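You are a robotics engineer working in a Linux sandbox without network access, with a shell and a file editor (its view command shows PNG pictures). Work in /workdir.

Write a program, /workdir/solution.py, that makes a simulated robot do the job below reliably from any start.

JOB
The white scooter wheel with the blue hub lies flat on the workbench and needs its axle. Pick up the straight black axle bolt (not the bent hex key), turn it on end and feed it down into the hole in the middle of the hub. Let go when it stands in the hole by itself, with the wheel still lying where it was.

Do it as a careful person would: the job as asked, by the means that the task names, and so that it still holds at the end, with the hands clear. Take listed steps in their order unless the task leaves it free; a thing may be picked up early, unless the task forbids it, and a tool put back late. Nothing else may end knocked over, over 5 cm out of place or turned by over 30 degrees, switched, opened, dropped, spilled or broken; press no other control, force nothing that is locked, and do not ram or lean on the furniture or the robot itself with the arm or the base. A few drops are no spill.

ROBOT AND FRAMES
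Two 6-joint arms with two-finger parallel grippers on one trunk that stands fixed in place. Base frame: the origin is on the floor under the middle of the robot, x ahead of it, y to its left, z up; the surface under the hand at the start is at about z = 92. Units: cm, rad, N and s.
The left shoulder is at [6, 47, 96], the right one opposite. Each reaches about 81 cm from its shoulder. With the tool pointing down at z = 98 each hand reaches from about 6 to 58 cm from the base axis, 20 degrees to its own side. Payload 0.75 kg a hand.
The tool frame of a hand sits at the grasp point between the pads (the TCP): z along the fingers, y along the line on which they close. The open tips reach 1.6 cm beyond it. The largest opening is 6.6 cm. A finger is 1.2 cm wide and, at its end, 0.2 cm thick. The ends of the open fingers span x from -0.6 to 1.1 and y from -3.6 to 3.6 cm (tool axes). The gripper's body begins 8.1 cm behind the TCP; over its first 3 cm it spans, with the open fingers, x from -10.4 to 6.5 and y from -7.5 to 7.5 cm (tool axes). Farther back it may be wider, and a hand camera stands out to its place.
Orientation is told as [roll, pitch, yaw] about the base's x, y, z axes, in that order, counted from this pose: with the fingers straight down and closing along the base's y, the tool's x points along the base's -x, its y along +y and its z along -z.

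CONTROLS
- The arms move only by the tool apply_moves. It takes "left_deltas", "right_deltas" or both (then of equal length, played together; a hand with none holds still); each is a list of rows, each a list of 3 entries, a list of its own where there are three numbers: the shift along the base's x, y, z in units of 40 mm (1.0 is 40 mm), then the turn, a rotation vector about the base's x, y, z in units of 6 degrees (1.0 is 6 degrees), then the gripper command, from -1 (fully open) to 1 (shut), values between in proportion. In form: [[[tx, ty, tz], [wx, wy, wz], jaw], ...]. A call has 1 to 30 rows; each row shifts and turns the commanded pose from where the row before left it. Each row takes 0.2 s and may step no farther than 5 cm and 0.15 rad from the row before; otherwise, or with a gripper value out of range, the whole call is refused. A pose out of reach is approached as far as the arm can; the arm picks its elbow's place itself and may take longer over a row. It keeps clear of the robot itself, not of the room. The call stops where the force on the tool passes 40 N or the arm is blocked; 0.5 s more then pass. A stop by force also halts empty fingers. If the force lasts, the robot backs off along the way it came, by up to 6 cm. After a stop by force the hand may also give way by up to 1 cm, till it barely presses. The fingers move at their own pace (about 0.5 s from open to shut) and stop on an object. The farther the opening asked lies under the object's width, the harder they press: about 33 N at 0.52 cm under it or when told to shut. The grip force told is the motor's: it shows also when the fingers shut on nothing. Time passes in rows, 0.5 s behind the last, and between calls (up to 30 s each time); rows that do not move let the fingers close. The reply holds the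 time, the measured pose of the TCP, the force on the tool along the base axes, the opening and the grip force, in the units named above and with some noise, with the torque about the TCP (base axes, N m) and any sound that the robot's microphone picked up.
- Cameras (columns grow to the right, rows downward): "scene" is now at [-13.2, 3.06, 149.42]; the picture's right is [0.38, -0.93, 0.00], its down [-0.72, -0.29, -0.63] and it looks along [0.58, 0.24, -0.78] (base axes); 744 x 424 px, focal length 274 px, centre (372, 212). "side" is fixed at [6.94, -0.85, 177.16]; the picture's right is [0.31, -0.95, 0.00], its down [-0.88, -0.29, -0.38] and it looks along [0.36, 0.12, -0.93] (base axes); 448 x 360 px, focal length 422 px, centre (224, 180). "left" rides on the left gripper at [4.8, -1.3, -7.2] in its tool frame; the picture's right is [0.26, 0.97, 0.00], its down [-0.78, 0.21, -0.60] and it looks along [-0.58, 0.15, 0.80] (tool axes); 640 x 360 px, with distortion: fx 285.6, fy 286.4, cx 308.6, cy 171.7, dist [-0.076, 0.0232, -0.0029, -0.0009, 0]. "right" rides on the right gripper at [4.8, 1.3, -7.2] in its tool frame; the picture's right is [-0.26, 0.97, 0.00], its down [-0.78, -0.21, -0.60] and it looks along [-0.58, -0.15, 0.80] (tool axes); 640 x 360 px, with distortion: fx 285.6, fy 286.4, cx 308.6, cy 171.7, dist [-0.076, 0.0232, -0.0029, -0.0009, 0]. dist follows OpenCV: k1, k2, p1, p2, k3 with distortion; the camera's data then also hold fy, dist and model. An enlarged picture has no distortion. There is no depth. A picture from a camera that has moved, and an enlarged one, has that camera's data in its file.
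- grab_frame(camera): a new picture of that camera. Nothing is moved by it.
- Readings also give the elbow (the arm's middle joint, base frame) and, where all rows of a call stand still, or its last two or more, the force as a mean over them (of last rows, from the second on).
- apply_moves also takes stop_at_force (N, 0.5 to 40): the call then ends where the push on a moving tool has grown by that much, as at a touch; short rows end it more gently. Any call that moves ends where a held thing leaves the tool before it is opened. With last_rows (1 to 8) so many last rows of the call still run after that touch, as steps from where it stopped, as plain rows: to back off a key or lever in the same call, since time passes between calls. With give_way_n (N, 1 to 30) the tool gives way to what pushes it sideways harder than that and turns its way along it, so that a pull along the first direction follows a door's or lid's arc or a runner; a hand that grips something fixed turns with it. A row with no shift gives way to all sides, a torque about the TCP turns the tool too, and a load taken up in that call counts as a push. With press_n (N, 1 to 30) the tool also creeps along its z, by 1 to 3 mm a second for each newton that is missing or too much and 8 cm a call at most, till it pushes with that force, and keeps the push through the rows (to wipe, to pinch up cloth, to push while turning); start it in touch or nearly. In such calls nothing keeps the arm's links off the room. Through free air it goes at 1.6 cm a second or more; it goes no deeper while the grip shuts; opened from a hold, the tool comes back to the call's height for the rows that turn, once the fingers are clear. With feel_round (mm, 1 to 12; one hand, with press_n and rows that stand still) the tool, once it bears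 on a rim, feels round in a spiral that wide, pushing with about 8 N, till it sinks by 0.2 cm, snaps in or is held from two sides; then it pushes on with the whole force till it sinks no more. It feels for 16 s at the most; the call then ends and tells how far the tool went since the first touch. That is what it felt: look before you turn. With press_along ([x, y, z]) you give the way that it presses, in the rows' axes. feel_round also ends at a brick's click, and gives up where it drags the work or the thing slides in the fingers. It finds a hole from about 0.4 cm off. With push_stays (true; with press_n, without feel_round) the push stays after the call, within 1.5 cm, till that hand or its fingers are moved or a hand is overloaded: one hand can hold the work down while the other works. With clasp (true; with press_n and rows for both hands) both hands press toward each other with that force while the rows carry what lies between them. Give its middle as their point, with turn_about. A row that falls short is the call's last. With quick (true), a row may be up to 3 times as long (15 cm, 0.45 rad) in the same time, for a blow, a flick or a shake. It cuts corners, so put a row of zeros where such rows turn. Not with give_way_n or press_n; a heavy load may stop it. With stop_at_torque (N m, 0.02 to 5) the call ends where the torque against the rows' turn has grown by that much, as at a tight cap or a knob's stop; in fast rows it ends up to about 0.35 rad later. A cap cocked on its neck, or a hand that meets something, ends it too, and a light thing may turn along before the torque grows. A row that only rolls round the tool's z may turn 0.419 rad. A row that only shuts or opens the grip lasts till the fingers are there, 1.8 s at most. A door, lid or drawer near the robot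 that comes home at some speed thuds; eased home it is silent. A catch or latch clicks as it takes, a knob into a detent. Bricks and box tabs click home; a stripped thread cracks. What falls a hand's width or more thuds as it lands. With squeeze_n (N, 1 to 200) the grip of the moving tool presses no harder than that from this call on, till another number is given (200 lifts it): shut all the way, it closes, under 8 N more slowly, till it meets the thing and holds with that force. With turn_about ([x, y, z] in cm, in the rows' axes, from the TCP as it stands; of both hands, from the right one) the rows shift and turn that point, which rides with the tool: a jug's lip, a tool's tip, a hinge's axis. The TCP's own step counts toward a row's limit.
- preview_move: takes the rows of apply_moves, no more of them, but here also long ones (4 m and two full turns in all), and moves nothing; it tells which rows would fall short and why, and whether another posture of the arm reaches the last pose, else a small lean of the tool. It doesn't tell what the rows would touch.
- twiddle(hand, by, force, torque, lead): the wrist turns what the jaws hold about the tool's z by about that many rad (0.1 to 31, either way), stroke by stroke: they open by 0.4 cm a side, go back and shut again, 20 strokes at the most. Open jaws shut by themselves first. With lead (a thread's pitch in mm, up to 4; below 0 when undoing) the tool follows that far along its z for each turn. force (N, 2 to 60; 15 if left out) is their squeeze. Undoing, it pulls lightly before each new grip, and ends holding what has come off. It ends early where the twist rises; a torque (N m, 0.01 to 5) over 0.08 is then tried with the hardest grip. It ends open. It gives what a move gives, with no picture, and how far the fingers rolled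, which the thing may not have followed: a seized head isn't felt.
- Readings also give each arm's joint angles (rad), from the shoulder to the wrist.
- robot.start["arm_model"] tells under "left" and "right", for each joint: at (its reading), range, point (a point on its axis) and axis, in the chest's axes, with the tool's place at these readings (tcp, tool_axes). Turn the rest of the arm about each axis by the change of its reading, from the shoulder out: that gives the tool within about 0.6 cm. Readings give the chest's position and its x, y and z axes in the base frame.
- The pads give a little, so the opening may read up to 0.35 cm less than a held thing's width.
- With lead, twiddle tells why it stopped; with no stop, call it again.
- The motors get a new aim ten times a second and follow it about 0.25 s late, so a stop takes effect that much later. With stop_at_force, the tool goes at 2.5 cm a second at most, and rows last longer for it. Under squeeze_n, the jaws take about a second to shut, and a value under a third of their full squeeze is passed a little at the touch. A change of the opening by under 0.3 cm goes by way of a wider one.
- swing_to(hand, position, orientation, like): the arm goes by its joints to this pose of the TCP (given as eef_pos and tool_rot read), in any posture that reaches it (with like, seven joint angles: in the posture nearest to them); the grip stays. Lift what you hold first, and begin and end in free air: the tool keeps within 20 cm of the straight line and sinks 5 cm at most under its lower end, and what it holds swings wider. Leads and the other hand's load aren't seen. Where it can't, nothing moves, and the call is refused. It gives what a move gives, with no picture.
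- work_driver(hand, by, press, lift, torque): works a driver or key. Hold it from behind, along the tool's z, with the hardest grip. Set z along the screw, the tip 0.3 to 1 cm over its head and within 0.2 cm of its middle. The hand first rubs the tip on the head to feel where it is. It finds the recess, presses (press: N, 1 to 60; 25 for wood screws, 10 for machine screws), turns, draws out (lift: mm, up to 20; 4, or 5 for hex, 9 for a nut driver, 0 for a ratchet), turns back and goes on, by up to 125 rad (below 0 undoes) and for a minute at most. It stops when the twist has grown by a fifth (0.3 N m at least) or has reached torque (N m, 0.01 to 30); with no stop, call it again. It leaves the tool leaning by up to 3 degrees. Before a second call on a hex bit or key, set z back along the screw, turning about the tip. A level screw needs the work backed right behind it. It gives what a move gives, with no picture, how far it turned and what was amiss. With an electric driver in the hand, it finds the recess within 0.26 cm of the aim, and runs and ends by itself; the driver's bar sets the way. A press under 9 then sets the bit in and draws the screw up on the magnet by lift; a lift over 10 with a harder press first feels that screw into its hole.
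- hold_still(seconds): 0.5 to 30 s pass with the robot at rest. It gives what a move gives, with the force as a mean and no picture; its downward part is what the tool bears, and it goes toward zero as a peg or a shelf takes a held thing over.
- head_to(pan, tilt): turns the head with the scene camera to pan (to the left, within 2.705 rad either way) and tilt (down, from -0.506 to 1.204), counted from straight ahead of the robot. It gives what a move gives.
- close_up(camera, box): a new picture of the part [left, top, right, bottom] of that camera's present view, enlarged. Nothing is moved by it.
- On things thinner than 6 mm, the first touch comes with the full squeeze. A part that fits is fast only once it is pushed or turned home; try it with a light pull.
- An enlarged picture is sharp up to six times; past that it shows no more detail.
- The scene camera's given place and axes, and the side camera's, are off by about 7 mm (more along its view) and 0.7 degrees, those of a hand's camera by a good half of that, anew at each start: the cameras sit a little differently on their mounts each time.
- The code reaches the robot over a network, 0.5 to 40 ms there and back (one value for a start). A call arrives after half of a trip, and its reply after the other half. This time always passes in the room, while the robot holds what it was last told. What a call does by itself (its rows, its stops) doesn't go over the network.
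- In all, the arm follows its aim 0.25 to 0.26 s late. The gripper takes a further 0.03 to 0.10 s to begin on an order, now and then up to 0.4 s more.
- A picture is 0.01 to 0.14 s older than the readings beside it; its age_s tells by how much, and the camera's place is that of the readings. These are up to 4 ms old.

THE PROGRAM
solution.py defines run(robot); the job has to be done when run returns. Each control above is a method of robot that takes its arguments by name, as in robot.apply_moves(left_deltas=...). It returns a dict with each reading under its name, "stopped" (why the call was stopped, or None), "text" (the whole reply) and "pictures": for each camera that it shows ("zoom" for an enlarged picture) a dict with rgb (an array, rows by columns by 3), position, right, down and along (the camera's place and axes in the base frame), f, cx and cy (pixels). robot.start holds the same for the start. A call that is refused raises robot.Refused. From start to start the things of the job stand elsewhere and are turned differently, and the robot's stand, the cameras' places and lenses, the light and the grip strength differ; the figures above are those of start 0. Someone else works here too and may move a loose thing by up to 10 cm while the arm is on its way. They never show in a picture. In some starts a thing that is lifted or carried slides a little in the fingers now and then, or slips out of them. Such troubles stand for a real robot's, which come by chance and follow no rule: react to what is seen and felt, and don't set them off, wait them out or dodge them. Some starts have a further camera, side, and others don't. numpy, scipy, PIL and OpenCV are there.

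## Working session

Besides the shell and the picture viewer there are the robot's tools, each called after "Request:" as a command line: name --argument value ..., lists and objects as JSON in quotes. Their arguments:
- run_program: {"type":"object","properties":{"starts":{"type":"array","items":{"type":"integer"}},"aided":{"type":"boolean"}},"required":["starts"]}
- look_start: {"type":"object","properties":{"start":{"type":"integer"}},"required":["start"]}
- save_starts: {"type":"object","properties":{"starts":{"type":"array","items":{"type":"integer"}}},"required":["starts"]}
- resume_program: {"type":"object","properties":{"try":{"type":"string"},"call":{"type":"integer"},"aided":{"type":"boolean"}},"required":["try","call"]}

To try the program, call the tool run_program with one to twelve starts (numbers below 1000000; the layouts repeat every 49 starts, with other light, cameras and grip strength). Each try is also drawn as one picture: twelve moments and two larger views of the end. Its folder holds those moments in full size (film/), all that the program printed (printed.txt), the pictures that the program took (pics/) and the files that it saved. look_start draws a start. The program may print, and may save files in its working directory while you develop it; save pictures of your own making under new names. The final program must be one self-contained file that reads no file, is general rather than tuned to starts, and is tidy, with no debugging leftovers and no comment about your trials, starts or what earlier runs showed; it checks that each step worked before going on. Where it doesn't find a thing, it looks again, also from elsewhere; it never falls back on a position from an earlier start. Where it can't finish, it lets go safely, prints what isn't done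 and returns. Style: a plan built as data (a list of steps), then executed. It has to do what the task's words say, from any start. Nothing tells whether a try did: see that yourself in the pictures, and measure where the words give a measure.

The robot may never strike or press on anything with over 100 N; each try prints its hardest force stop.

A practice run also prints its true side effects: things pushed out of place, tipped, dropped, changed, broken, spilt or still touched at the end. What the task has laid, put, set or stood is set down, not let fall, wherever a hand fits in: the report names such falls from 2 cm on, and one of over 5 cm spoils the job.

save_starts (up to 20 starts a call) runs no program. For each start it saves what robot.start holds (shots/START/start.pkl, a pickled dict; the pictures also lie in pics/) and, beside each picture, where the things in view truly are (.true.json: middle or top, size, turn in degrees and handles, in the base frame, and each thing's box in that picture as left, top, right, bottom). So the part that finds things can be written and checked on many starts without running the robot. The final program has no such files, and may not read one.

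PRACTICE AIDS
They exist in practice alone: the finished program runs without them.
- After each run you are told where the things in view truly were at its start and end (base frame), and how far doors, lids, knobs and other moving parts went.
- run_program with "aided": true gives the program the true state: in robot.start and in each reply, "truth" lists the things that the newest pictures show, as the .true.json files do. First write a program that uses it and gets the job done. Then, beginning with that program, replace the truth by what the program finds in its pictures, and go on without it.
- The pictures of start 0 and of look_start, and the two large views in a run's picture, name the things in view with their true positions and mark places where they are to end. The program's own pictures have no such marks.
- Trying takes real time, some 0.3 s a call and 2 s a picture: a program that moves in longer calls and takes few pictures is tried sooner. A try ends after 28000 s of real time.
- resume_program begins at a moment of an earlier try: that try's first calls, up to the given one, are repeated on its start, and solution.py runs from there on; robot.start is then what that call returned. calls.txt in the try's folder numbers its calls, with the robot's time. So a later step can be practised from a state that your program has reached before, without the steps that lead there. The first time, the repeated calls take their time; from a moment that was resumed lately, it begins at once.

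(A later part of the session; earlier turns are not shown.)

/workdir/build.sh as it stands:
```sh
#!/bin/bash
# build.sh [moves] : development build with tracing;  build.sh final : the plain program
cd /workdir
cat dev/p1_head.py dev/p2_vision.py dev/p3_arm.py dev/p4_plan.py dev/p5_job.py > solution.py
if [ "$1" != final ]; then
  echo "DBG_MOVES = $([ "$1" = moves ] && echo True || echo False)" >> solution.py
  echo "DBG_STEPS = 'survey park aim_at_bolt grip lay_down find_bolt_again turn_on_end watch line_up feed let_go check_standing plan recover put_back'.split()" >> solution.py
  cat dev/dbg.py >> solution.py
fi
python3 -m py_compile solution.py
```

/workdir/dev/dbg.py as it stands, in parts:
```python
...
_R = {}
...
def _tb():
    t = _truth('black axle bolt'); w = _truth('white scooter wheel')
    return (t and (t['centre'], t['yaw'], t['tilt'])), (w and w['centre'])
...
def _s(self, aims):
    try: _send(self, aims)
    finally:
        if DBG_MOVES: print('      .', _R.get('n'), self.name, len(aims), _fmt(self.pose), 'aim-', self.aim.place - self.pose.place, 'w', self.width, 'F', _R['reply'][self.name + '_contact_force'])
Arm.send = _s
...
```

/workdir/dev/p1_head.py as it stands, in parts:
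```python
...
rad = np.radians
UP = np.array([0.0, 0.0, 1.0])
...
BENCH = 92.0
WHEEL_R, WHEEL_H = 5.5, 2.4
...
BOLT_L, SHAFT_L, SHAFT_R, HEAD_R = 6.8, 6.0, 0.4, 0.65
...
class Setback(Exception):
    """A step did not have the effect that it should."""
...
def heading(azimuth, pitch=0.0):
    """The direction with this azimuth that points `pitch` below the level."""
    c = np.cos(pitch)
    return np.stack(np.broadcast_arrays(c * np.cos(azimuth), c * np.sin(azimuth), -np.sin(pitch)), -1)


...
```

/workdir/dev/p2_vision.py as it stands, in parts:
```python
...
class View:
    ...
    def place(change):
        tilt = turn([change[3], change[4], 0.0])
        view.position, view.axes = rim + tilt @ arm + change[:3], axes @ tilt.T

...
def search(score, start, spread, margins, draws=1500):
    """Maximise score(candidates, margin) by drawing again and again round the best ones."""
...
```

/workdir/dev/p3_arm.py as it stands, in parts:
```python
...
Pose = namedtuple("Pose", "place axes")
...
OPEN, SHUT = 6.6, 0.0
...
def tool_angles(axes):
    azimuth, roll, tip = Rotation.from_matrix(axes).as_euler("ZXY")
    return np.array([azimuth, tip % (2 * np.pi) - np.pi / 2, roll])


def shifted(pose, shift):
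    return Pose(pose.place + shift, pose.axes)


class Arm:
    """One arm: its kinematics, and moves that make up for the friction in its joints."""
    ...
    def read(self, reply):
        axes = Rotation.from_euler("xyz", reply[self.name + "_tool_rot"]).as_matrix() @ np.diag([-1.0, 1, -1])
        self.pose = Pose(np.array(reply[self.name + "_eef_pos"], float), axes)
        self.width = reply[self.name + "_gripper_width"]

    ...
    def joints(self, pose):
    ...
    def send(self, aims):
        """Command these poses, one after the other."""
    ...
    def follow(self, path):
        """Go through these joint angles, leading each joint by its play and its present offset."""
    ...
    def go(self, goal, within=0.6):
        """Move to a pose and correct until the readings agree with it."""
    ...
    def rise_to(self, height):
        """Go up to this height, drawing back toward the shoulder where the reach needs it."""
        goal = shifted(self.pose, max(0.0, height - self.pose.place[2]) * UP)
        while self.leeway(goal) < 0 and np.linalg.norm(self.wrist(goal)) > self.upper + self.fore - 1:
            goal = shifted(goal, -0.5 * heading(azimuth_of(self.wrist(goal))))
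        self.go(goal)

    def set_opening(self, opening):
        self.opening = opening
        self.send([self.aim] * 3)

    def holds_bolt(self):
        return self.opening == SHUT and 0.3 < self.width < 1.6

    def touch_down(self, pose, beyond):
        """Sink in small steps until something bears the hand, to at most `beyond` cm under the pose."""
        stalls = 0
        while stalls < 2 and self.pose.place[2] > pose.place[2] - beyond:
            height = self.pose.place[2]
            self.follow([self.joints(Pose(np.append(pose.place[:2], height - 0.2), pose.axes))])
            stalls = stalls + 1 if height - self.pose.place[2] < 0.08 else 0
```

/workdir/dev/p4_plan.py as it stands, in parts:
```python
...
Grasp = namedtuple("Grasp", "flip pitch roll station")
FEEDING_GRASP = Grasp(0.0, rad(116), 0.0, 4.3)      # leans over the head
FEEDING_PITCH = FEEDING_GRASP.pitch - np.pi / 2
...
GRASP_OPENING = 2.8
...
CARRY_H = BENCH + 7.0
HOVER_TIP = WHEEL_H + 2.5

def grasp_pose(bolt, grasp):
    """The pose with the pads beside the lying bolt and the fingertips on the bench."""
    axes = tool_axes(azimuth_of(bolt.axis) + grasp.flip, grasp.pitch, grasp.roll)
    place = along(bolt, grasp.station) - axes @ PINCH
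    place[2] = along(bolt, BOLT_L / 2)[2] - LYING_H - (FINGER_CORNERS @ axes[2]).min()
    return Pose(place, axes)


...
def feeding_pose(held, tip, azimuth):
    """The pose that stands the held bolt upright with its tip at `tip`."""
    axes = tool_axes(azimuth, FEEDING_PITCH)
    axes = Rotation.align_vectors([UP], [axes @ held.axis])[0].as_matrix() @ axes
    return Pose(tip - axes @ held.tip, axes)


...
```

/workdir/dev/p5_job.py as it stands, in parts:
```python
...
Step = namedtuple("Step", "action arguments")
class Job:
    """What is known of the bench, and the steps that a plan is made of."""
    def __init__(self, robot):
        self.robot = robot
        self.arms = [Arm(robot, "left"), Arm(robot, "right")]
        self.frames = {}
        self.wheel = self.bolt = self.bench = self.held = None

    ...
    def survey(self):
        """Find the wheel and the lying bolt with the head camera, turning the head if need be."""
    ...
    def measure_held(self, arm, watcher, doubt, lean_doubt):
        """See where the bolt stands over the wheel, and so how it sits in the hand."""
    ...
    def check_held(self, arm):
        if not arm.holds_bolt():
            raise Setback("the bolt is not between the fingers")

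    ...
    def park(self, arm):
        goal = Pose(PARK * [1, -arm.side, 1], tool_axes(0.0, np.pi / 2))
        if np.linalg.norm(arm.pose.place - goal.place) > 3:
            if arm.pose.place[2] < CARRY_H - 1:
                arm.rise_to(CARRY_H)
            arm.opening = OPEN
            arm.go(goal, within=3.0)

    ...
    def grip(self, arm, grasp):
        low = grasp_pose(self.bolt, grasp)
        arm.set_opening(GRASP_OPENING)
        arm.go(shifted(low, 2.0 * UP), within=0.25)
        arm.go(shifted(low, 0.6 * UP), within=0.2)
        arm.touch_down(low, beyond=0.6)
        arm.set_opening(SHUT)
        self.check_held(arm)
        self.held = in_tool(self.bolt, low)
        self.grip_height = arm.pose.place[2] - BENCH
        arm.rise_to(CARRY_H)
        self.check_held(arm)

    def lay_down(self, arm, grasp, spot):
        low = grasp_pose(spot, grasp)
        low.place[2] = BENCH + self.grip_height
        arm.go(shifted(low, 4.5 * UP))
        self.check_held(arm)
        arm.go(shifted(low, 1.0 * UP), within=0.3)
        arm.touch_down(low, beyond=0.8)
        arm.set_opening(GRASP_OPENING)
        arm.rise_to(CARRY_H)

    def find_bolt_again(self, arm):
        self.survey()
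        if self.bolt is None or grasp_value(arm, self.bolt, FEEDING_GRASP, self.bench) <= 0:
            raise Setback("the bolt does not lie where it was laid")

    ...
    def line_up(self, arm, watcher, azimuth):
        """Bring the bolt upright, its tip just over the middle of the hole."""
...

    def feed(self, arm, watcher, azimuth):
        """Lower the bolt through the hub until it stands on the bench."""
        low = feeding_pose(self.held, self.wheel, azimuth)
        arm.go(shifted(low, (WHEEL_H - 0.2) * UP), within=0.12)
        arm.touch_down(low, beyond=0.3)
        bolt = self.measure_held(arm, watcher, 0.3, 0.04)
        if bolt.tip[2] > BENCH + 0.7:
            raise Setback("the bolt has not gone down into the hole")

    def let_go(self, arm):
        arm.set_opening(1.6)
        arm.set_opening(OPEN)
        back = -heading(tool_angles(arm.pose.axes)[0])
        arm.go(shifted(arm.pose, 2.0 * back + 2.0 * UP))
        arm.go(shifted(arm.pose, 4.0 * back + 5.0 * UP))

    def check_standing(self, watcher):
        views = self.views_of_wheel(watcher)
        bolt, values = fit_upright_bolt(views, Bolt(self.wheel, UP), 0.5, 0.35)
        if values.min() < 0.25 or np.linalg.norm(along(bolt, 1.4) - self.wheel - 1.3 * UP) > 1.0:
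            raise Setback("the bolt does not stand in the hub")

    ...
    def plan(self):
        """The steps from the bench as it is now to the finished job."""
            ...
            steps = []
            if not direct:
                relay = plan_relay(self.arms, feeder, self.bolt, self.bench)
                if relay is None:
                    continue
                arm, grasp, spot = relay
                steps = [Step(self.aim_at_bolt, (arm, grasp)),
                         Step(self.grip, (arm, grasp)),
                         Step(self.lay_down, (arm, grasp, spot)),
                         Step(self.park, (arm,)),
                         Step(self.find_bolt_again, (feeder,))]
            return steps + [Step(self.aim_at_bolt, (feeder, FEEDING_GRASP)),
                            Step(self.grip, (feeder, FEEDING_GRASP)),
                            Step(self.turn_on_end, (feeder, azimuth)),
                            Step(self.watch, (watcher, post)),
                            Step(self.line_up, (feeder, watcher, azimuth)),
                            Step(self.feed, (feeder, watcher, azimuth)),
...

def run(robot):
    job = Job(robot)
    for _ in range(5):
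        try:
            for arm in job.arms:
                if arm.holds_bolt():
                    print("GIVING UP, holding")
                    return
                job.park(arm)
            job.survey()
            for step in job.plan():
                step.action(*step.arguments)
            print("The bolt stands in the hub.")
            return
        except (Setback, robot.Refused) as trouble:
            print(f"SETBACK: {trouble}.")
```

View /tmp/m.png

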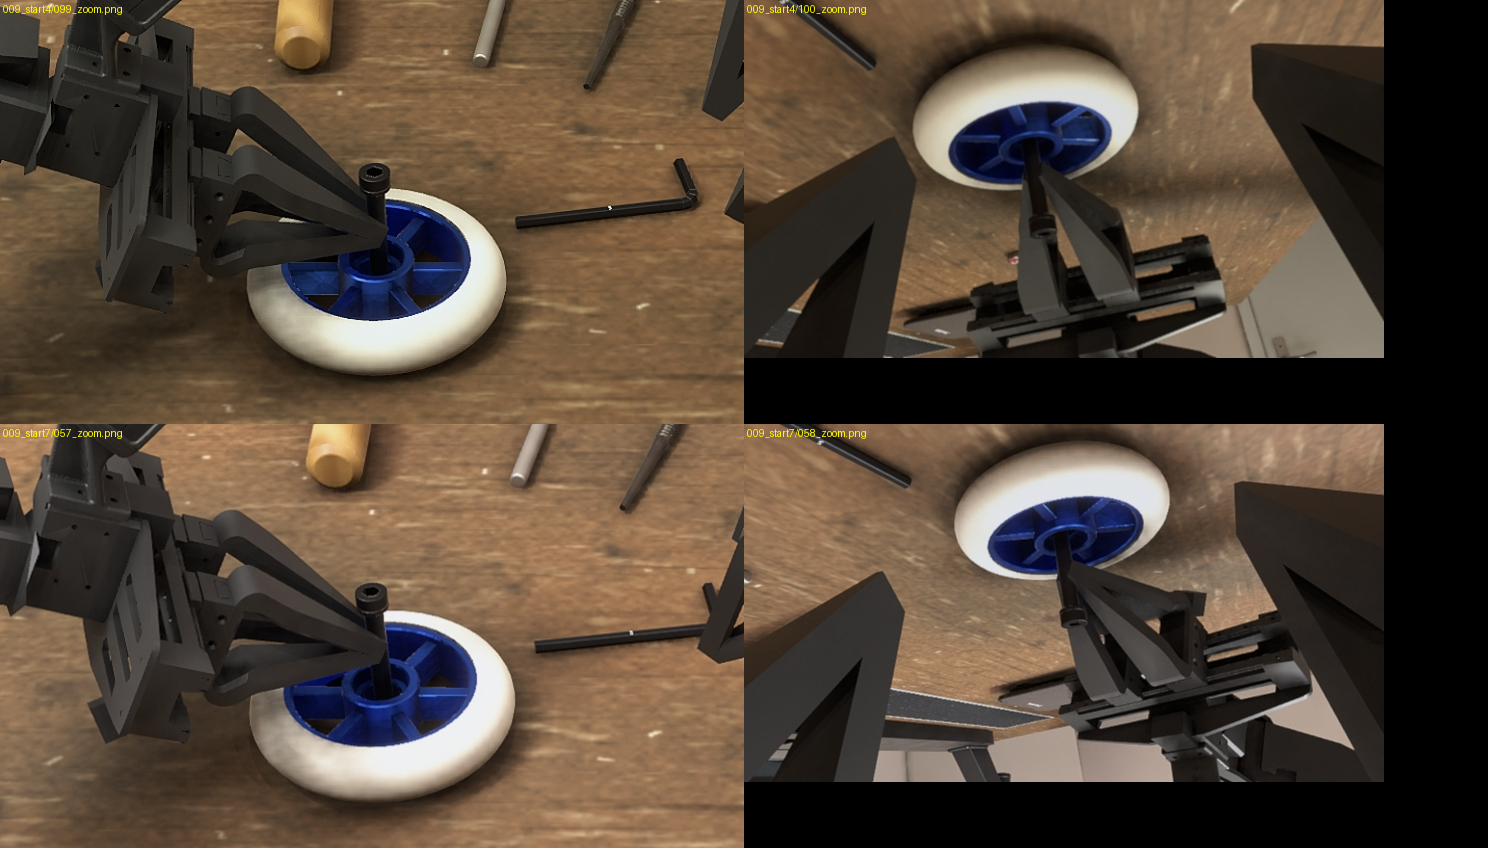

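```bash
cd /workdir; python3 - <<'EOF'
p=open('dev/p3_arm.py').read()
old=p[p.index('    def touch_down'):]
new='''    def touch_down(self, pose, beyond):
        """Sink in small steps until something bears the hand, to at most `beyond` cm under the pose."""
        lowest, light, stalls = self.pose.place[2], (self.aim, self.slack), 0.0
        while lowest > pose.place[2] - beyond:
            slack = self.slack
            self.follow([self.joints(Pose(np.append(pose.place[:2], self.pose.place[2] - 0.2), pose.axes))])
            if self.pose.place[2] < lowest - 0.08:
                lowest, light, stalls = self.pose.place[2], (self.aim, self.slack), 0.0
                continue
            # A shoulder or elbow that has just reversed may stall without a touch.
            stalls += 1.0 if np.array_equal(slack[1:3], self.slack[1:3]) else 0.4
            if stalls >= 3:
                aim, self.slack = light
                self.send([aim])
                return


'''
p=p.replace(old,new)
open('dev/p3_arm.py','w').write(p)

p=open('dev/p4_plan.py').read()
p=p.replace("rad(116), 0.0, 4.3)","rad(116), 0.0, 4.5)").replace("HOVER_TIP = WHEEL_H + 2.5","HOVER_TIP = WHEEL_H + 3.5")
open('dev/p4_plan.py','w').write(p)

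p=open('dev/p5_job.py').read()
p=p.replace("self.wheel = self.bolt = self.bench = self.held = None","self.wheel = self.bolt = self.bench = self.held = self.gripped_at = None")
p=p.replace("        self.grip_height = arm.pose.place[2] - BENCH\n","        self.gripped_at = arm.pose\n")
old=p[p.index('    def lay_down'):p.index('    def find_bolt_again')]
new='''    def lay_down(self, arm, pose):
        low = Pose(np.append(pose.place[:2], self.gripped_at.place[2]), pose.axes)
        arm.go(shifted(low, 4.5 * UP))
        self.check_held(arm)
        arm.go(shifted(low, 1.2 * UP), within=0.3)
        arm.touch_down(low, beyond=1.2)
        arm.set_opening(GRASP_OPENING)
        arm.rise_to(CARRY_H)

    def put_back(self, arm):
        arm.rise_to(BENCH + HOVER_TIP + BOLT_L - 1.5)
        arm.go(Pose(np.append(self.gripped_at.place[:2], arm.pose.place[2]), self.gripped_at.axes))
        self.lay_down(arm, self.gripped_at)

'''
p=p.replace(old,new)
p=p.replace("Step(self.lay_down, (arm, grasp, spot)),","Step(self.lay_down, (arm, grasp_pose(spot, grasp))),")
old=p[p.index('    def feed('):p.index('    def check_standing')]
new='''    def feed(self, arm, watcher, azimuth):
        """Lower the bolt through the hub until it stands on the bench."""
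        for _ in range(3):
            arm.touch_down(feeding_pose(self.held, self.wheel, azimuth), beyond=0.0)
            bolt = self.measure_held(arm, watcher, 0.3, 0.04)
            if bolt.tip[2] < BENCH + 0.4 and bolt.axis[2] > np.cos(rad(4)):
                return
            if bolt.tip[2] > BENCH + 1.3:
                self.line_up(arm, watcher, azimuth)
            else:
                arm.go(feeding_pose(self.held, self.wheel + 0.5 * UP, azimuth), within=0.15)
        raise Setback("the bolt won't go down into the hole")

    def let_go(self, arm):
        arm.set_opening(1.6)
        arm.set_opening(4.0)
        back = -heading(tool_angles(arm.pose.axes)[0])
        arm.go(shifted(arm.pose, 2.0 * back + 2.0 * UP))
        arm.go(shifted(arm.pose, 4.0 * back + 5.0 * UP))

'''
p=p.replace(old,new)
old=p[p.index('def run(robot)'):]
new='''def run(robot):
    job = Job(robot)
    for _ in range(6):
        try:
            for arm in sorted(job.arms, key=Arm.holds_bolt):
                if arm.holds_bolt():
                    job.put_back(arm)
                job.park(arm)
            job.survey()
            for step in job.plan():
                step.action(*step.arguments)
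            print("The bolt stands in the hub.")
            return
        except (Setback, robot.Refused) as trouble:
            print(f"SETBACK: {trouble}.")
'''
p=p.replace(old,new)
open('dev/p5_job.py','w').write(p)

p=open('dev/dbg.py').read()
p=p.replace("_R = {}\n","""_R = {}
import builtins as _b
def print(*a):
    s = ' '.join(str(x) for x in a)
    with open('trace.txt', 'a') as f: f.write(s + '\\n')
    if s.startswith(('SETB', 'Start', 'The ', 'Not ', 'end')): _b.print('t=%s' % _R.get('clock'), s)
""")
p=p.replace("'F', _R['reply'][self.name + '_contact_force'])","'F', _R['reply'][self.name + '_contact_force'], _tb()[0] if self.opening == SHUT else '')")
open('dev/dbg.py','w').write(p)
EOF
./build.sh moves
```

```text
(no output)
```

Request:
run_program --starts '[5,9,10,11,12,13,14,15,16,17,18,19]' --aided true

```text
start 5: the program ran to its end; ended at 96 s after 93 calls; force stops 0; side effects: none; picture: runs/010_start5/film.png
truly, at the start (base frame, cm): black axle bolt middle [42.6, -4.4, 92.6], turned 33.0 degrees; white scooter wheel middle [50.0, 12.0, 93.2], turned -90.0 degrees; 5 mm hex key middle [57.0, 2.0, 92.2], turned -80.0 degrees; sanding block middle [60.0, -13.0, 93.5], turned -5.0 degrees; sponge middle [56.0, -27.0, 93.6]; red wheel bearing middle [56.5, 35.3, 92.3], turned -90.0 degrees; red wheel bearing middle [56.5, 38.9, 92.3], turned -90.0 degrees
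truly, at the end (base frame, cm): black axle bolt middle [49.8, 12.0, 95.4], turned -82.0 degrees; white scooter wheel middle [50.0, 12.0, 93.2], turned -90.0 degrees; parts scale tare button middle [55.4, 50.5, 93.9], slid to -0.0 (shut 0.0, open 0.2); red wheel bearing middle [56.5, 38.9, 92.3], turned -90.0 degrees; red wheel bearing middle [56.5, 42.5, 92.3], turned -90.0 degrees; red wheel bearing middle [56.5, 35.3, 92.3], turned -90.0 degrees; sponge middle [56.0, -27.0, 93.6]; heat gun switch middle [62.6, -50.2, 97.2], slid to -0.0 (shut 0.0, open 1.4)
truly, parts that move: parts scale tare button slides from 0 (shut) to 2 (open) mm: -0 at the start, -0 to -0 on the way, -0 at the end; heat gun switch slides from 0 (shut) to 14 (open) mm: -0 at the start, -0 to -0 on the way, -0 at the end; roller drum turns from 0 (shut) to 360 (open) degrees: -0.2 at the start, -0.2 to -0.2 on the way, -0.2 at the end
t=95.8 The bolt stands in the hub.
t=95.8 end 93 95.8 (([49.8, 12.0, 95.4], -82.0, 88), [50.0, 12.0, 93.2])

start 9: the program ran to its end; ended at 113 s after 104 calls; force stops 0; side effects: none; picture: runs/010_start9/film.png
truly, at the start (base frame, cm): black axle bolt middle [52.1, -11.7, 92.6], turned -72.0 degrees; white scooter wheel middle [55.0, 12.0, 93.2], turned -90.0 degrees; 5 mm hex key middle [62.0, 2.0, 92.2], turned -80.0 degrees
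truly, at the end (base frame, cm): black axle bolt middle [54.9, 12.0, 95.4], turned 137.0 degrees; white scooter wheel middle [55.0, 12.0, 93.2], turned -90.0 degrees; parts scale tare button middle [60.4, 50.5, 93.9], slid to -0.0 (shut 0.0, open 0.2); red wheel bearing middle [61.5, 38.9, 92.3], turned -90.0 degrees; red wheel bearing middle [61.5, 42.5, 92.3], turned -90.0 degrees; red wheel bearing middle [61.5, 35.3, 92.3], turned -90.0 degrees; sponge middle [61.0, -27.0, 93.6]
truly, parts that move: parts scale tare button slides from 0 (shut) to 2 (open) mm: -0 at the start, -0 to -0 on the way, -0 at the end; heat gun switch slides from 0 (shut) to 14 (open) mm: -0 at the start, -0 to -0 on the way, -0 at the end; roller drum turns from 0 (shut) to 360 (open) degrees: -0.2 at the start, -0.2 to -0.2 on the way, -0.2 at the end
t=112.7 The bolt stands in the hub.
t=112.7 end 104 112.7 (([54.9, 12.0, 95.4], 137.0, 88), [55.0, 12.0, 93.2])

start 10: the program ran to its end; ended at 115 s after 109 calls; force stops 0; side effects: none; picture: runs/010_start10/film.png
truly, at the start (base frame, cm): black axle bolt middle [47.7, -9.4, 92.6], turned -88.0 degrees; white scooter wheel middle [50.0, 7.0, 93.2], turned -90.0 degrees; 5 mm hex key middle [57.0, -3.0, 92.2], turned -80.0 degrees; sanding block middle [60.0, -18.0, 93.5], turned -5.0 degrees; sponge middle [56.0, -32.0, 93.6]; red wheel bearing middle [56.5, 30.3, 92.3], turned -90.0 degrees; red wheel bearing middle [56.5, 33.9, 92.3], turned -90.0 degrees
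truly, at the end (base frame, cm): black axle bolt middle [49.8, 7.0, 95.4], turned 137.0 degrees; white scooter wheel middle [50.0, 7.0, 93.2], turned -90.0 degrees; parts scale tare button middle [55.4, 45.5, 93.9], slid to -0.0 (shut 0.0, open 0.2); sponge middle [56.0, -32.0, 93.6]; red wheel bearing middle [56.5, 37.5, 92.3], turned -90.0 degrees; red wheel bearing middle [56.5, 33.9, 92.3], turned -90.0 degrees; red wheel bearing middle [56.5, 30.3, 92.3], turned -90.0 degrees; ultrasonic bath power button middle [53.7, 65.5, 94.6], slid to -0.0 (shut 0.0, open 0.2); heat gun switch middle [62.6, -55.2, 97.2], slid to -0.0 (shut 0.0, open 1.4)
truly, parts that move: heat gun switch slides from 0 (shut) to 14 (open) mm: -0 at the start, -0 to -0 on the way, -0 at the end; parts scale tare button slides from 0 (shut) to 2 (open) mm: -0 at the start, -0 to -0 on the way, -0 at the end; roller drum turns from 0 (shut) to 360 (open) degrees: -0.2 at the start, -0.2 to -0.2 on the way, -0.2 at the end; ultrasonic bath power button slides from 0 (shut) to 2 (open) mm: -0 at the start, -0 to -0 on the way, -0 at the end
t=115.2 The bolt stands in the hub.
t=115.2 end 109 115.2 (([49.8, 7.0, 95.4], 137.0, 88), [50.0, 7.0, 93.2])

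start 11: the program ran to its end; ended at 82 s after 70 calls; force stops 0; side effects: none; picture: runs/010_start11/film.png
truly, at the start (base frame, cm): black axle bolt middle [46.2, -29.8, 92.6], turned 61.0 degrees; white scooter wheel middle [50.0, -3.0, 93.2], turned -90.0 degrees; sponge middle [56.0, -42.0, 93.6]; sanding block middle [60.0, -28.0, 93.5], turned -5.0 degrees; ultrasonic bath power button middle [53.7, 55.5, 94.6], slid to -0.0 (shut 0.0, open 0.2); ultrasonic bath timer knob middle [53.1, 61.6, 95.2], turned to 0.0 degrees (shut 0.0, open 270.0); parts scale tare button middle [55.4, 35.5, 93.9], slid to -0.0 (shut 0.0, open 0.2); 5 mm hex key middle [57.0, -13.0, 92.2], turned -80.0 degrees; bath lid middle [62.7, 65.0, 111.6], turned -90.0 degrees; red wheel bearing middle [56.5, 27.5, 92.3], turned -90.0 degrees; ultrasonic bath middle [62.7, 65.0, 101.0], turned -90.0 degrees; parts scale middle [64.0, 41.0, 92.9], turned -90.0 degrees; red wheel bearing middle [56.5, 23.9, 92.3], turned -90.0 degrees; heat gun middle [63.8, -58.5, 95.1], turned -90.0 degrees; red wheel bearing middle [56.5, 20.3, 92.3], turned -90.0 degrees
truly, at the end (base frame, cm): black axle bolt middle [50.1, -2.9, 95.4], turned -37.0 degrees; white scooter wheel middle [50.0, -3.0, 93.2], turned -90.0 degrees; parts scale tare button middle [55.4, 35.5, 93.9], slid to -0.0 (shut 0.0, open 0.2); sponge middle [56.0, -42.0, 93.6]; red wheel bearing middle [56.5, 27.5, 92.3], turned -90.0 degrees; red wheel bearing middle [56.5, 23.9, 92.3], turned -90.0 degrees; sanding block middle [60.0, -28.0, 93.5], turned -5.0 degrees; red wheel bearing middle [56.5, 20.3, 92.3], turned -90.0 degrees; bath lid middle [62.7, 65.0, 111.6], turned -90.0 degrees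; parts scale middle [64.0, 41.0, 92.9], turned -90.0 degrees
truly, parts that move: ultrasonic bath power button slides from 0 (shut) to 2 (open) mm: -0 at the start, -0 to -0 on the way, -0 at the end; ultrasonic bath timer knob turns from 0 (shut) to 270 (open) degrees: 0 at the start, 0 to 0 on the way, 0 at the end; parts scale tare button slides from 0 (shut) to 2 (open) mm: -0 at the start, -0 to -0 on the way, -0 at the end; roller drum turns from 0 (shut) to 360 (open) degrees: -0.2 at the start, -0.2 to -0.2 on the way, -0.2 at the end
t=11.3 SETBACK: the bolt is not where it was.
t=82.4 The bolt stands in the hub.
t=82.4 end 70 82.4 (([50.1, -2.9, 95.4], -37.0, 88), [50.0, -3.0, 93.2])

start 12: the program ran to its end; ended at 72 s after 68 calls; force stops 0; side effects: none; picture: runs/010_start12/film.png
truly, at the start (base frame, cm): black axle bolt middle [31.8, -9.7, 92.6], turned 177.0 degrees; white scooter wheel middle [50.0, 7.0, 93.2], turned -90.0 degrees; 5 mm hex key middle [57.0, -3.0, 92.2], turned -80.0 degrees; sanding block middle [60.0, -18.0, 93.5], turned -5.0 degrees; red wheel bearing middle [56.5, 30.3, 92.3], turned -90.0 degrees; sponge middle [56.0, -32.0, 93.6]; red wheel bearing middle [56.5, 33.9, 92.3], turned -90.0 degrees
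truly, at the end (base frame, cm): black axle bolt middle [50.0, 7.0, 95.4], turned -100.0 degrees; white scooter wheel middle [50.0, 7.0, 93.2], turned -90.0 degrees; sponge middle [56.0, -32.0, 93.6]; red wheel bearing middle [56.5, 37.5, 92.3], turned -90.0 degrees; red wheel bearing middle [56.5, 33.9, 92.3], turned -90.0 degrees; red wheel bearing middle [56.5, 30.3, 92.3], turned -90.0 degrees; heat gun switch middle [62.6, -55.2, 97.2], slid to -0.0 (shut 0.0, open 1.4)
truly, parts that move: parts scale tare button slides from 0 (shut) to 2 (open) mm: -0 at the start, -0 to -0 on the way, -0 at the end; heat gun switch slides from 0 (shut) to 14 (open) mm: -0 at the start, -0 to -0 on the way, -0 at the end; roller drum turns from 0 (shut) to 360 (open) degrees: -0.2 at the start, -0.2 to -0.2 on the way, -0.2 at the end
t=71.5 The bolt stands in the hub.
t=71.5 end 68 71.5 (([50.0, 7.0, 95.4], -100.0, 88), [50.0, 7.0, 93.2])

start 13: the program ran to its end; ended at 174 s after 162 calls; force stops 0; side effects: none; picture: runs/010_start13/film.png
truly, at the start (base frame, cm): black axle bolt middle [39.6, -0.1, 92.6], turned -140.0 degrees; white scooter wheel middle [50.0, 17.0, 93.2], turned -90.0 degrees; sponge middle [56.0, -22.0, 93.6]; sanding block middle [60.0, -8.0, 93.5], turned -5.0 degrees; 5 mm hex key middle [57.0, 7.0, 92.2], turned -80.0 degrees; red wheel bearing middle [56.5, 40.3, 92.3], turned -90.0 degrees; red wheel bearing middle [56.5, 43.9, 92.3], turned -90.0 degrees; red wheel bearing middle [56.5, 47.5, 92.3], turned -90.0 degrees
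truly, at the end (base frame, cm): black axle bolt middle [50.0, 16.9, 95.4], turned -70.0 degrees; white scooter wheel middle [50.0, 17.0, 93.2], turned -90.0 degrees; red wheel bearing middle [56.5, 40.3, 92.3], turned -90.0 degrees; red wheel bearing middle [56.5, 43.9, 92.3], turned -90.0 degrees; red wheel bearing middle [56.5, 47.5, 92.3], turned -90.0 degrees; parts scale tare button middle [55.4, 55.5, 93.9], slid to -0.0 (shut 0.0, open 0.2); heat gun switch middle [62.6, -45.2, 97.2], slid to -0.0 (shut 0.0, open 1.4); sponge middle [56.0, -22.0, 93.6]
truly, parts that move: parts scale tare button slides from 0 (shut) to 2 (open) mm: -0 at the start, -0 to -0 on the way, -0 at the end; heat gun switch slides from 0 (shut) to 14 (open) mm: -0 at the start, -0 to -0 on the way, -0 at the end; roller drum turns from 0 (shut) to 360 (open) degrees: -0.2 at the start, -0.2 to -0.2 on the way, -0.2 at the end
t=66.5 SETBACK: the bolt is not between the fingers.
t=174.3 The bolt stands in the hub.
t=174.3 end 162 174.3 (([50.0, 16.9, 95.4], -70.0, 88), [50.0, 17.0, 93.2])

start 14: the program ran to its end; ended at 104 s after 105 calls; force stops 0; side effects: none; picture: runs/010_start14/film.png
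truly, at the start (base frame, cm): black axle bolt middle [48.3, -27.9, 92.6], turned -139.0 degrees; white scooter wheel middle [50.0, -3.0, 93.2], turned -90.0 degrees; ultrasonic bath power button middle [53.7, 55.5, 94.6], slid to -0.0 (shut 0.0, open 0.2); ultrasonic bath timer knob middle [53.1, 61.6, 95.2], turned to 0.0 degrees (shut 0.0, open 270.0); parts scale tare button middle [55.4, 35.5, 93.9], slid to -0.0 (shut 0.0, open 0.2); sponge middle [56.0, -42.0, 93.6]; bath lid middle [62.7, 65.0, 111.6], turned -90.0 degrees; sanding block middle [60.0, -28.0, 93.5], turned -5.0 degrees; 5 mm hex key middle [57.0, -13.0, 92.2], turned -80.0 degrees; ultrasonic bath middle [62.7, 65.0, 101.0], turned -90.0 degrees; red wheel bearing middle [56.5, 27.5, 92.3], turned -90.0 degrees; parts scale middle [64.0, 41.0, 92.9], turned -90.0 degrees; red wheel bearing middle [56.5, 23.9, 92.3], turned -90.0 degrees; red wheel bearing middle [56.5, 20.3, 92.3], turned -90.0 degrees
truly, at the end (base frame, cm): black axle bolt middle [49.8, -3.1, 95.4], turned -122.0 degrees; white scooter wheel middle [50.0, -3.0, 93.2], turned -90.0 degrees; sponge middle [56.0, -42.0, 93.6]; red wheel bearing middle [56.5, 27.5, 92.3], turned -90.0 degrees; red wheel bearing middle [56.5, 23.9, 92.3], turned -90.0 degrees; sanding block middle [60.0, -28.0, 93.5], turned -5.0 degrees; red wheel bearing middle [56.5, 20.3, 92.3], turned -90.0 degrees; parts scale middle [64.0, 41.0, 92.9], turned -90.0 degrees; bath lid middle [62.7, 65.0, 111.6], turned -90.0 degrees
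truly, parts that move: ultrasonic bath power button slides from 0 (shut) to 2 (open) mm: -0 at the start, -0 to -0 on the way, -0 at the end; ultrasonic bath timer knob turns from 0 (shut) to 270 (open) degrees: 0 at the start, 0 to 0 on the way, 0 at the end; parts scale tare button slides from 0 (shut) to 2 (open) mm: -0 at the start, -0 to -0 on the way, -0 at the end; roller drum turns from 0 (shut) to 360 (open) degrees: -0.2 at the start, -0.2 to -0.2 on the way, -0.2 at the end
t=103.9 The bolt stands in the hub.
t=103.9 end 105 103.9 (([49.8, -3.1, 95.4], -122.0, 88), [50.0, -3.0, 93.2])

start 15: the program ran to its end; ended at 111 s after 99 calls; force stops 0; side effects: none; picture: runs/010_start15/film.png
truly, at the start (base frame, cm): black axle bolt middle [47.6, -19.6, 92.6], turned 167.0 degrees; white scooter wheel middle [50.0, -3.0, 93.2], turned -90.0 degrees; sanding block middle [60.0, -28.0, 93.5], turned -5.0 degrees; sponge middle [56.0, -42.0, 93.6]; 5 mm hex key middle [57.0, -13.0, 92.2], turned -80.0 degrees; red wheel bearing middle [56.5, 20.3, 92.3], turned -90.0 degrees; red wheel bearing middle [56.5, 23.9, 92.3], turned -90.0 degrees; red wheel bearing middle [56.5, 27.5, 92.3], turned -90.0 degrees; parts scale tare button middle [55.4, 35.5, 93.9], slid to -0.0 (shut 0.0, open 0.2)
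truly, at the end (base frame, cm): black axle bolt middle [50.0, -3.0, 95.4], turned 152.0 degrees; white scooter wheel middle [50.0, -3.0, 93.2], turned -90.0 degrees; parts scale tare button middle [55.4, 35.5, 93.9], slid to -0.0 (shut 0.0, open 0.2); sponge middle [56.0, -42.0, 93.6]; ultrasonic bath power button middle [53.7, 55.5, 94.6], slid to -0.0 (shut 0.0, open 0.2); ultrasonic bath timer knob middle [53.1, 61.6, 95.2], turned to 0.0 degrees (shut 0.0, open 270.0); red wheel bearing middle [56.5, 27.5, 92.3], turned -90.0 degrees; red wheel bearing middle [56.5, 23.9, 92.3], turned -90.0 degrees; sanding block middle [60.0, -28.0, 93.5], turned -5.0 degrees; red wheel bearing middle [56.5, 20.3, 92.3], turned -90.0 degrees
truly, parts that move: parts scale tare button slides from 0 (shut) to 2 (open) mm: -0 at the start, -0 to -0 on the way, -0 at the end; ultrasonic bath power button slides from 0 (shut) to 2 (open) mm: -0 at the start, -0 to -0 on the way, -0 at the end; roller drum turns from 0 (shut) to 360 (open) degrees: -0.2 at the start, -0.2 to -0.2 on the way, -0.2 at the end; ultrasonic bath timer knob turns from 0 (shut) to 270 (open) degrees: 0 at the start, 0 to 0 on the way, 0 at the end
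t=110.5 The bolt stands in the hub.
t=110.5 end 99 110.5 (([50.0, -3.0, 95.4], 152.0, 88), [50.0, -3.0, 93.2])

start 16: the program ran to its end; ended at 64 s after 60 calls; force stops 0; side effects: none; picture: runs/010_start16/film.png
truly, at the start (base frame, cm): black axle bolt middle [39.4, 8.1, 92.6], turned -149.0 degrees; white scooter wheel middle [50.0, 7.0, 93.2], turned -90.0 degrees; red wheel bearing middle [56.5, 30.3, 92.3], turned -90.0 degrees; sponge middle [56.0, -32.0, 93.6]; red wheel bearing middle [56.5, 33.9, 92.3], turned -90.0 degrees; heat gun switch middle [62.6, -55.2, 97.2], slid to -0.0 (shut 0.0, open 1.4); red wheel bearing middle [56.5, 37.5, 92.3], turned -90.0 degrees; heat gun middle [63.8, -48.5, 95.1], turned -90.0 degrees; parts scale tare button middle [55.4, 45.5, 93.9], slid to -0.0 (shut 0.0, open 0.2); 5 mm hex key middle [57.0, -3.0, 92.2], turned -80.0 degrees
truly, at the end (base frame, cm): black axle bolt middle [50.2, 7.1, 95.4], turned 104.0 degrees; white scooter wheel middle [50.0, 7.0, 93.2], turned -90.0 degrees; parts scale tare button middle [55.4, 45.5, 93.9], slid to -0.0 (shut 0.0, open 0.2); sponge middle [56.0, -32.0, 93.6]; red wheel bearing middle [56.5, 37.5, 92.3], turned -90.0 degrees; red wheel bearing middle [56.5, 33.9, 92.3], turned -90.0 degrees; red wheel bearing middle [56.5, 30.3, 92.3], turned -90.0 degrees; ultrasonic bath power button middle [53.7, 65.5, 94.6], slid to -0.0 (shut 0.0, open 0.2); heat gun switch middle [62.6, -55.2, 97.2], slid to -0.0 (shut 0.0, open 1.4)
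truly, parts that move: heat gun switch slides from 0 (shut) to 14 (open) mm: -0 at the start, -0 to -0 on the way, -0 at the end; parts scale tare button slides from 0 (shut) to 2 (open) mm: -0 at the start, -0 to -0 on the way, -0 at the end; ultrasonic bath power button slides from 0 (shut) to 2 (open) mm: -0 at the start, -0 to -0 on the way, -0 at the end; roller drum turns from 0 (shut) to 360 (open) degrees: -0.2 at the start, -0.2 to -0.2 on the way, -0.2 at the end
t=64.1 The bolt stands in the hub.
t=64.1 end 60 64.1 (([50.2, 7.1, 95.4], 104.0, 88), [50.0, 7.0, 93.2])

start 17: the program ran to its end; ended at 114 s after 105 calls; force stops 0; side effects: none; picture: runs/010_start17/film.png
truly, at the start (base frame, cm): black axle bolt middle [44.1, -5.8, 92.6], turned 30.0 degrees; white scooter wheel middle [50.0, 17.0, 93.2], turned -90.0 degrees; 5 mm hex key middle [57.0, 7.0, 92.2], turned -80.0 degrees; sponge middle [56.0, -22.0, 93.6]; sanding block middle [60.0, -8.0, 93.5], turned -5.0 degrees; red wheel bearing middle [56.5, 40.3, 92.3], turned -90.0 degrees; red wheel bearing middle [56.5, 43.9, 92.3], turned -90.0 degrees; red wheel bearing middle [56.5, 47.5, 92.3], turned -90.0 degrees
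truly, at the end (base frame, cm): black axle bolt middle [49.9, 16.9, 95.4], turned 78.0 degrees; white scooter wheel middle [50.0, 17.0, 93.2], turned -90.0 degrees; red wheel bearing middle [56.5, 40.3, 92.3], turned -90.0 degrees; red wheel bearing middle [56.5, 43.9, 92.3], turned -90.0 degrees; red wheel bearing middle [56.5, 47.5, 92.3], turned -90.0 degrees; parts scale tare button middle [55.4, 55.5, 93.9], slid to -0.0 (shut 0.0, open 0.2); heat gun switch middle [62.6, -45.2, 97.2], slid to -0.0 (shut 0.0, open 1.4); sponge middle [56.0, -22.0, 93.6]
truly, parts that move: heat gun switch slides from 0 (shut) to 14 (open) mm: -0 at the start, -0 to -0 on the way, -0 at the end; roller drum turns from 0 (shut) to 360 (open) degrees: -0.2 at the start, -0.2 to -0.2 on the way, -0.2 at the end; parts scale tare button slides from 0 (shut) to 2 (open) mm: -0 at the start, -0 to -0 on the way, -0 at the end
t=113.8 The bolt stands in the hub.
t=113.8 end 105 113.8 (([49.9, 16.9, 95.4], 78.0, 88), [50.0, 17.0, 93.2])

start 18: the program ran to its end; ended at 110 s after 99 calls; force stops 0; side effects: none; picture: runs/010_start18/film.png
truly, at the start (base frame, cm): black axle bolt middle [42.7, -2.2, 92.6], turned -177.0 degrees; white scooter wheel middle [55.0, 12.0, 93.2], turned -90.0 degrees; 5 mm hex key middle [62.0, 2.0, 92.2], turned -80.0 degrees; sponge middle [61.0, -27.0, 93.6]; sanding block middle [65.0, -13.0, 93.5], turned -5.0 degrees
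truly, at the end (base frame, cm): black axle bolt middle [54.9, 12.0, 95.4], turned 101.0 degrees; white scooter wheel middle [55.0, 12.0, 93.2], turned -90.0 degrees; parts scale tare button middle [60.4, 50.5, 93.9], slid to -0.0 (shut 0.0, open 0.2); red wheel bearing middle [61.5, 38.9, 92.3], turned -90.0 degrees; red wheel bearing middle [61.5, 42.5, 92.3], turned -90.0 degrees; red wheel bearing middle [61.5, 35.3, 92.3], turned -90.0 degrees; sponge middle [61.0, -27.0, 93.6]
truly, parts that move: parts scale tare button slides from 0 (shut) to 2 (open) mm: -0 at the start, -0 to -0 on the way, -0 at the end; roller drum turns from 0 (shut) to 360 (open) degrees: -0.2 at the start, -0.2 to -0.2 on the way, -0.2 at the end
t=110.2 The bolt stands in the hub.
t=110.2 end 99 110.2 (([54.9, 12.0, 95.4], 101.0, 88), [55.0, 12.0, 93.2])

start 19: the program ran to its end; ended at 71 s after 65 calls; force stops 0; side effects: none; picture: runs/010_start19/film.png
truly, at the start (base frame, cm): black axle bolt middle [47.4, -23.3, 92.6], turned -75.0 degrees; white scooter wheel middle [55.0, 2.0, 93.2], turned -90.0 degrees; 5 mm hex key middle [62.0, -8.0, 92.2], turned -80.0 degrees; sponge middle [61.0, -37.0, 93.6]; sanding block middle [65.0, -23.0, 93.5], turned -5.0 degrees; red wheel bearing middle [61.5, 25.3, 92.3], turned -90.0 degrees; red wheel bearing middle [61.5, 28.9, 92.3], turned -90.0 degrees
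truly, at the end (base frame, cm): black axle bolt middle [55.0, 1.8, 95.4], turned -115.0 degrees; white scooter wheel middle [55.0, 2.0, 93.2], turned -90.0 degrees; sponge middle [61.0, -37.0, 93.6]; red wheel bearing middle [61.5, 32.5, 92.3], turned -90.0 degrees; red wheel bearing middle [61.5, 28.9, 92.3], turned -90.0 degrees
truly, parts that move: ultrasonic bath power button slides from 0 (shut) to 2 (open) mm: -0 at the start, -0 to -0 on the way, -0 at the end; parts scale tare button slides from 0 (shut) to 2 (open) mm: -0 at the start, -0 to -0 on the way, -0 at the end; heat gun switch slides from 0 (shut) to 14 (open) mm: -0 at the start, -0 to -0 on the way, -0 at the end; roller drum turns from 0 (shut) to 360 (open) degrees: -0.2 at the start, -0.2 to -0.2 on the way, -0.2 at the end
t=70.7 The bolt stands in the hub.
t=70.7 end 65 70.7 (([55.0, 1.8, 95.4], -115.0, 88), [55.0, 2.0, 93.2])
```

```bash
cd /workdir; cat > dev/summ.py <<'EOF'
import sys,re,json,glob,numpy as np
for d in sorted(sys.argv[1:],key=lambda s:(s.split('_')[0],int(s.split('start')[1].strip('/')))):
    L=open(d+'/trace.txt').read().split('\n')
    out=[]; cur=None; ws=[]
    for l in L:
        m=re.match(r'\[(\w+) t=(\S+)\] (\w+) ?(.*)',l)
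        if m:
            n=m[3]
            if n=='grip': out.append('grip:'+m[4].replace('left ','L').replace('right ','R'))
            elif n in('line_up','feed','put_back','lay_down','let_go','check_standing','stand_up','lift_out'): out.append(n[:4])
        elif 'fit_upright_bolt' in l:
            m=re.search(r'-> B\(mid .* tip \[(.*?)\] az \S+ lean (\S+)\) \[(.*?)\]',l)
            s=[float(x) for x in m[3].split()]; z=float(m[1].split()[2])
            out.append('(z%.1f l%.0f s%.2f)'%(z-92,float(m[2]),min(s)))
        elif l.startswith(('SETB','Start','Not')): out.append('!!'+l[9:45])
        elif '!!' in l: out.append(l.strip()[:90])
        m=re.search(r'\. \d+ \w+ \d+ P\(\[.*?\] \[(.*?)\]\).* w (0\.\d+|1\.[0-4]\d*) ',l)
        if m: ws.append(float(m[2])); pitch=m[1].split()[1:]
    print(d.split('/')[1], ' '.join(out), 'w',min(ws or [0]),max(ws or [0]),'pitch/roll',pitch if ws else '')
EOF
python3 dev/summ.py runs/010_*; grep -n -B9 -A8 SETBACK runs/010_start13/trace.txt | cut -c1-190
```

```text
010_start5 grip:RG(0,116,0) line (z4.0 l10 s0.62) (z3.5 l4 s0.60) (z3.4 l1 s0.60) (z3.1 l1 s0.61) feed (z1.5 l1 s0.56) line (z1.6 l1 s0.56) (z3.0 l1 s0.63) (z3.7 l1 s0.57) (z0.0 l1 s0.41) let_ chec (z-0.1 l0 s0.68) w 0.64 0.65 pitch/roll ['21.9', '0.9']
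010_start9 grip:RG(0,55,0) lay_ grip:LG(0,116,0) line (z5.8 l3 s0.56) (z3.4 l1 s0.58) feed (z-0.1 l2 s0.43) let_ chec (z-0.1 l0 s0.69) w 0.57 0.64 pitch/roll ['29.2', '1.4']
010_start10 grip:RG(0,65,0) lay_ grip:LG(0,116,0) line (z4.7 l7 s0.63) (z3.1 l1 s0.65) (z3.2 l0 s0.68) feed (z-0.1 l2 s0.45) let_ chec (z-0.0 l0 s0.68) w 0.58 0.64 pitch/roll ['23.8', '-5.4']
010_start11 !!the bolt is not where it was. grip:RG(0,116,0) line (z5.6 l2 s0.67) (z3.1 l0 s0.62) feed (z-0.0 l0 s0.39) let_ chec (z-0.1 l0 s0.65) w 0.59 0.64 pitch/roll ['25.8', '-1.5']
010_start12 grip:RG(0,116,0) line (z4.8 l4 s0.62) (z3.1 l0 s0.62) feed (z-0.1 l1 s0.43) let_ chec (z-0.1 l1 s0.69) w 0.59 0.62 pitch/roll ['28.3', '-3.6']
010_start13 grip:RG(0,77,0) lay_ grip:LG(0,116,0) !!the bolt is not between the fingers. grip:RG(0,77,0) lay_ grip:LG(0,116,0) line (z5.7 l3 s0.59) (z3.2 l1 s0.59) feed (z-0.2 l2 s0.39) let_ chec (z-0.1 l1 s0.63) w 0.0 0.65 pitch/roll ['28.5', '-3.5']
010_start14 grip:RG(0,90,0) lay_ grip:RG(0,116,0) line (z4.9 l6 s0.62) (z3.3 l1 s0.63) feed (z-0.1 l1 s0.44) let_ chec (z-0.1 l0 s0.68) w 0.55 0.67 pitch/roll ['25.6', '5.3']
010_start15 grip:RG(0,90,0) lay_ grip:LG(0,116,0) line (z5.8 l6 s0.64) (z3.3 l0 s0.66) feed (z-0.1 l3 s0.45) let_ chec (z-0.1 l0 s0.69) w 0.57 0.65 pitch/roll ['32.5', '-2.5']
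010_start16 grip:LG(0,116,0) line (z6.9 l10 s0.58) (z2.8 l1 s0.56) feed (z-0.1 l4 s0.45) let_ chec (z-0.0 l0 s0.67) w 0.57 0.57 pitch/roll ['35.7', '5.5']
010_start17 grip:RG(180,77,0) lay_ grip:LG(0,116,0) line (z5.3 l1 s0.63) (z3.4 l1 s0.62) feed (z-0.2 l3 s0.41) let_ chec (z-0.1 l0 s0.70) w 0.58 0.66 pitch/roll ['28.5', '-1.5']
010_start18 grip:RG(0,65,0) lay_ grip:LG(0,116,0) line (z5.4 l2 s0.59) (z3.5 l0 s0.57) feed (z0.3 l4 s0.39) let_ chec (z-0.0 l0 s0.67) w 0.54 0.66 pitch/roll ['26.2', '-1.1']
010_start19 grip:RG(0,116,0) line (z5.5 l3 s0.61) (z3.3 l0 s0.65) feed (z-0.1 l1 s0.44) let_ chec (z-0.1 l0 s0.67) w 0.58 0.59 pitch/roll ['27.5', '2.4']
84-      . 57 left 1 P([37.01  1.71 93.47] [ 58.6 116.1  -0.3]) aim- [ 0.27 -0.1   1.82] w 2.8 F [18.3, -21.1, 1.6] 
85-      . 58 left 1 P([36.99  1.73 93.48] [ 58.3 116.2  -0.4]) aim- [ 0.09  0.06 -0.36] w 2.74 F [5.3, -6.7, 5.9] 
86-      . 59 left 1 P([36.95  1.78 93.48] [ 58.1 116.1   0.2]) aim- [ 0.4  -0.13 -0.16] w 2.76 F [-13.8, 12.7, -0.6] 
87-      . 60 left 1 P([37.03  1.77 93.45] [ 58.4 116.2   0.1]) aim- [ 0.24 -0.01 -0.76] w 2.87 F [10.9, -11.0, 16.2] 
88-      . 61 left 1 P([37.02  1.78 93.46] [ 58.7 116.3  -0.1]) aim- [ 0.06 -0.13 -0.97] w 2.86 F [8.0, -5.9, 14.3] 
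89-      . 62 left 1 P([36.99  1.8  93.47] [ 58.7 116.1  -0.3]) aim- [ 0.27 -0.28  2.02] w 2.79 F [14.3, -15.9, -0.3] 
90-      . 63 left 3 P([36.99  1.83 93.49] [ 58.6 116.   -0.3]) aim- [ 0.27 -0.31  2.  ] w 0.64 F [12.2, -14.1, 0.1] ([36.0, -0.1, 92.5], -122.0, 30)
91-      . 64 left 3 P([37.11  1.81 98.7 ] [ 58.3 115.7   0.1]) aim- [ 0.09 -0.11  2.7 ] w 0.0 F [-1.9, 2.5, -8.8] ([39.3, -0.1, 92.7], -144.0, 61)
92-     go left P([36.99  1.83 99.  ] [ 58.6 116.   -0.3]) miss [ 0.12 -0.02 -0.3 ] [ 0.4  0.2 -0.3] calls 1 w 0.0
93:SETBACK: the bolt is not between the fingers.
94-[64 t=66.5] park left
95-      . 65 left 18 P([ 25.55  40.09 117.11] [-0.4 88.8 -1.7]) aim- [-0.24 -0.04  0.24] w 6.56 F [-0.6, -0.3, -10.1] 
96-     go left P([ 26.  40. 116.] [-0. 90.  0.]) miss [-0.45  0.09  1.11] [-1.7 -1.2 -0.4] calls 1 w 6.56
97-[65 t=70.7] park right
98-[65 t=70.7] survey 
99-    68 fit_lying_bolt  -> B(mid [38.71 -2.   92.55] tip [35.88 -3.88 92.43] az -146.4 lean 88.0) 0.66 | true (([39.7, -1.0, 92.4], -146.0, 150), [50.0, 17.0, 93.2])
100-    69 fit_lying_bolt  -> B(mid [38.68 -2.01 92.55] tip [35.84 -3.88 92.43] az -146.6 lean 88.0) 0.87 | true (([39.7, -1.0, 92.4], -146.0, 150), [50.0, 17.0, 93.2])
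101-    69 dark_width  -> 0.80 | true 
```

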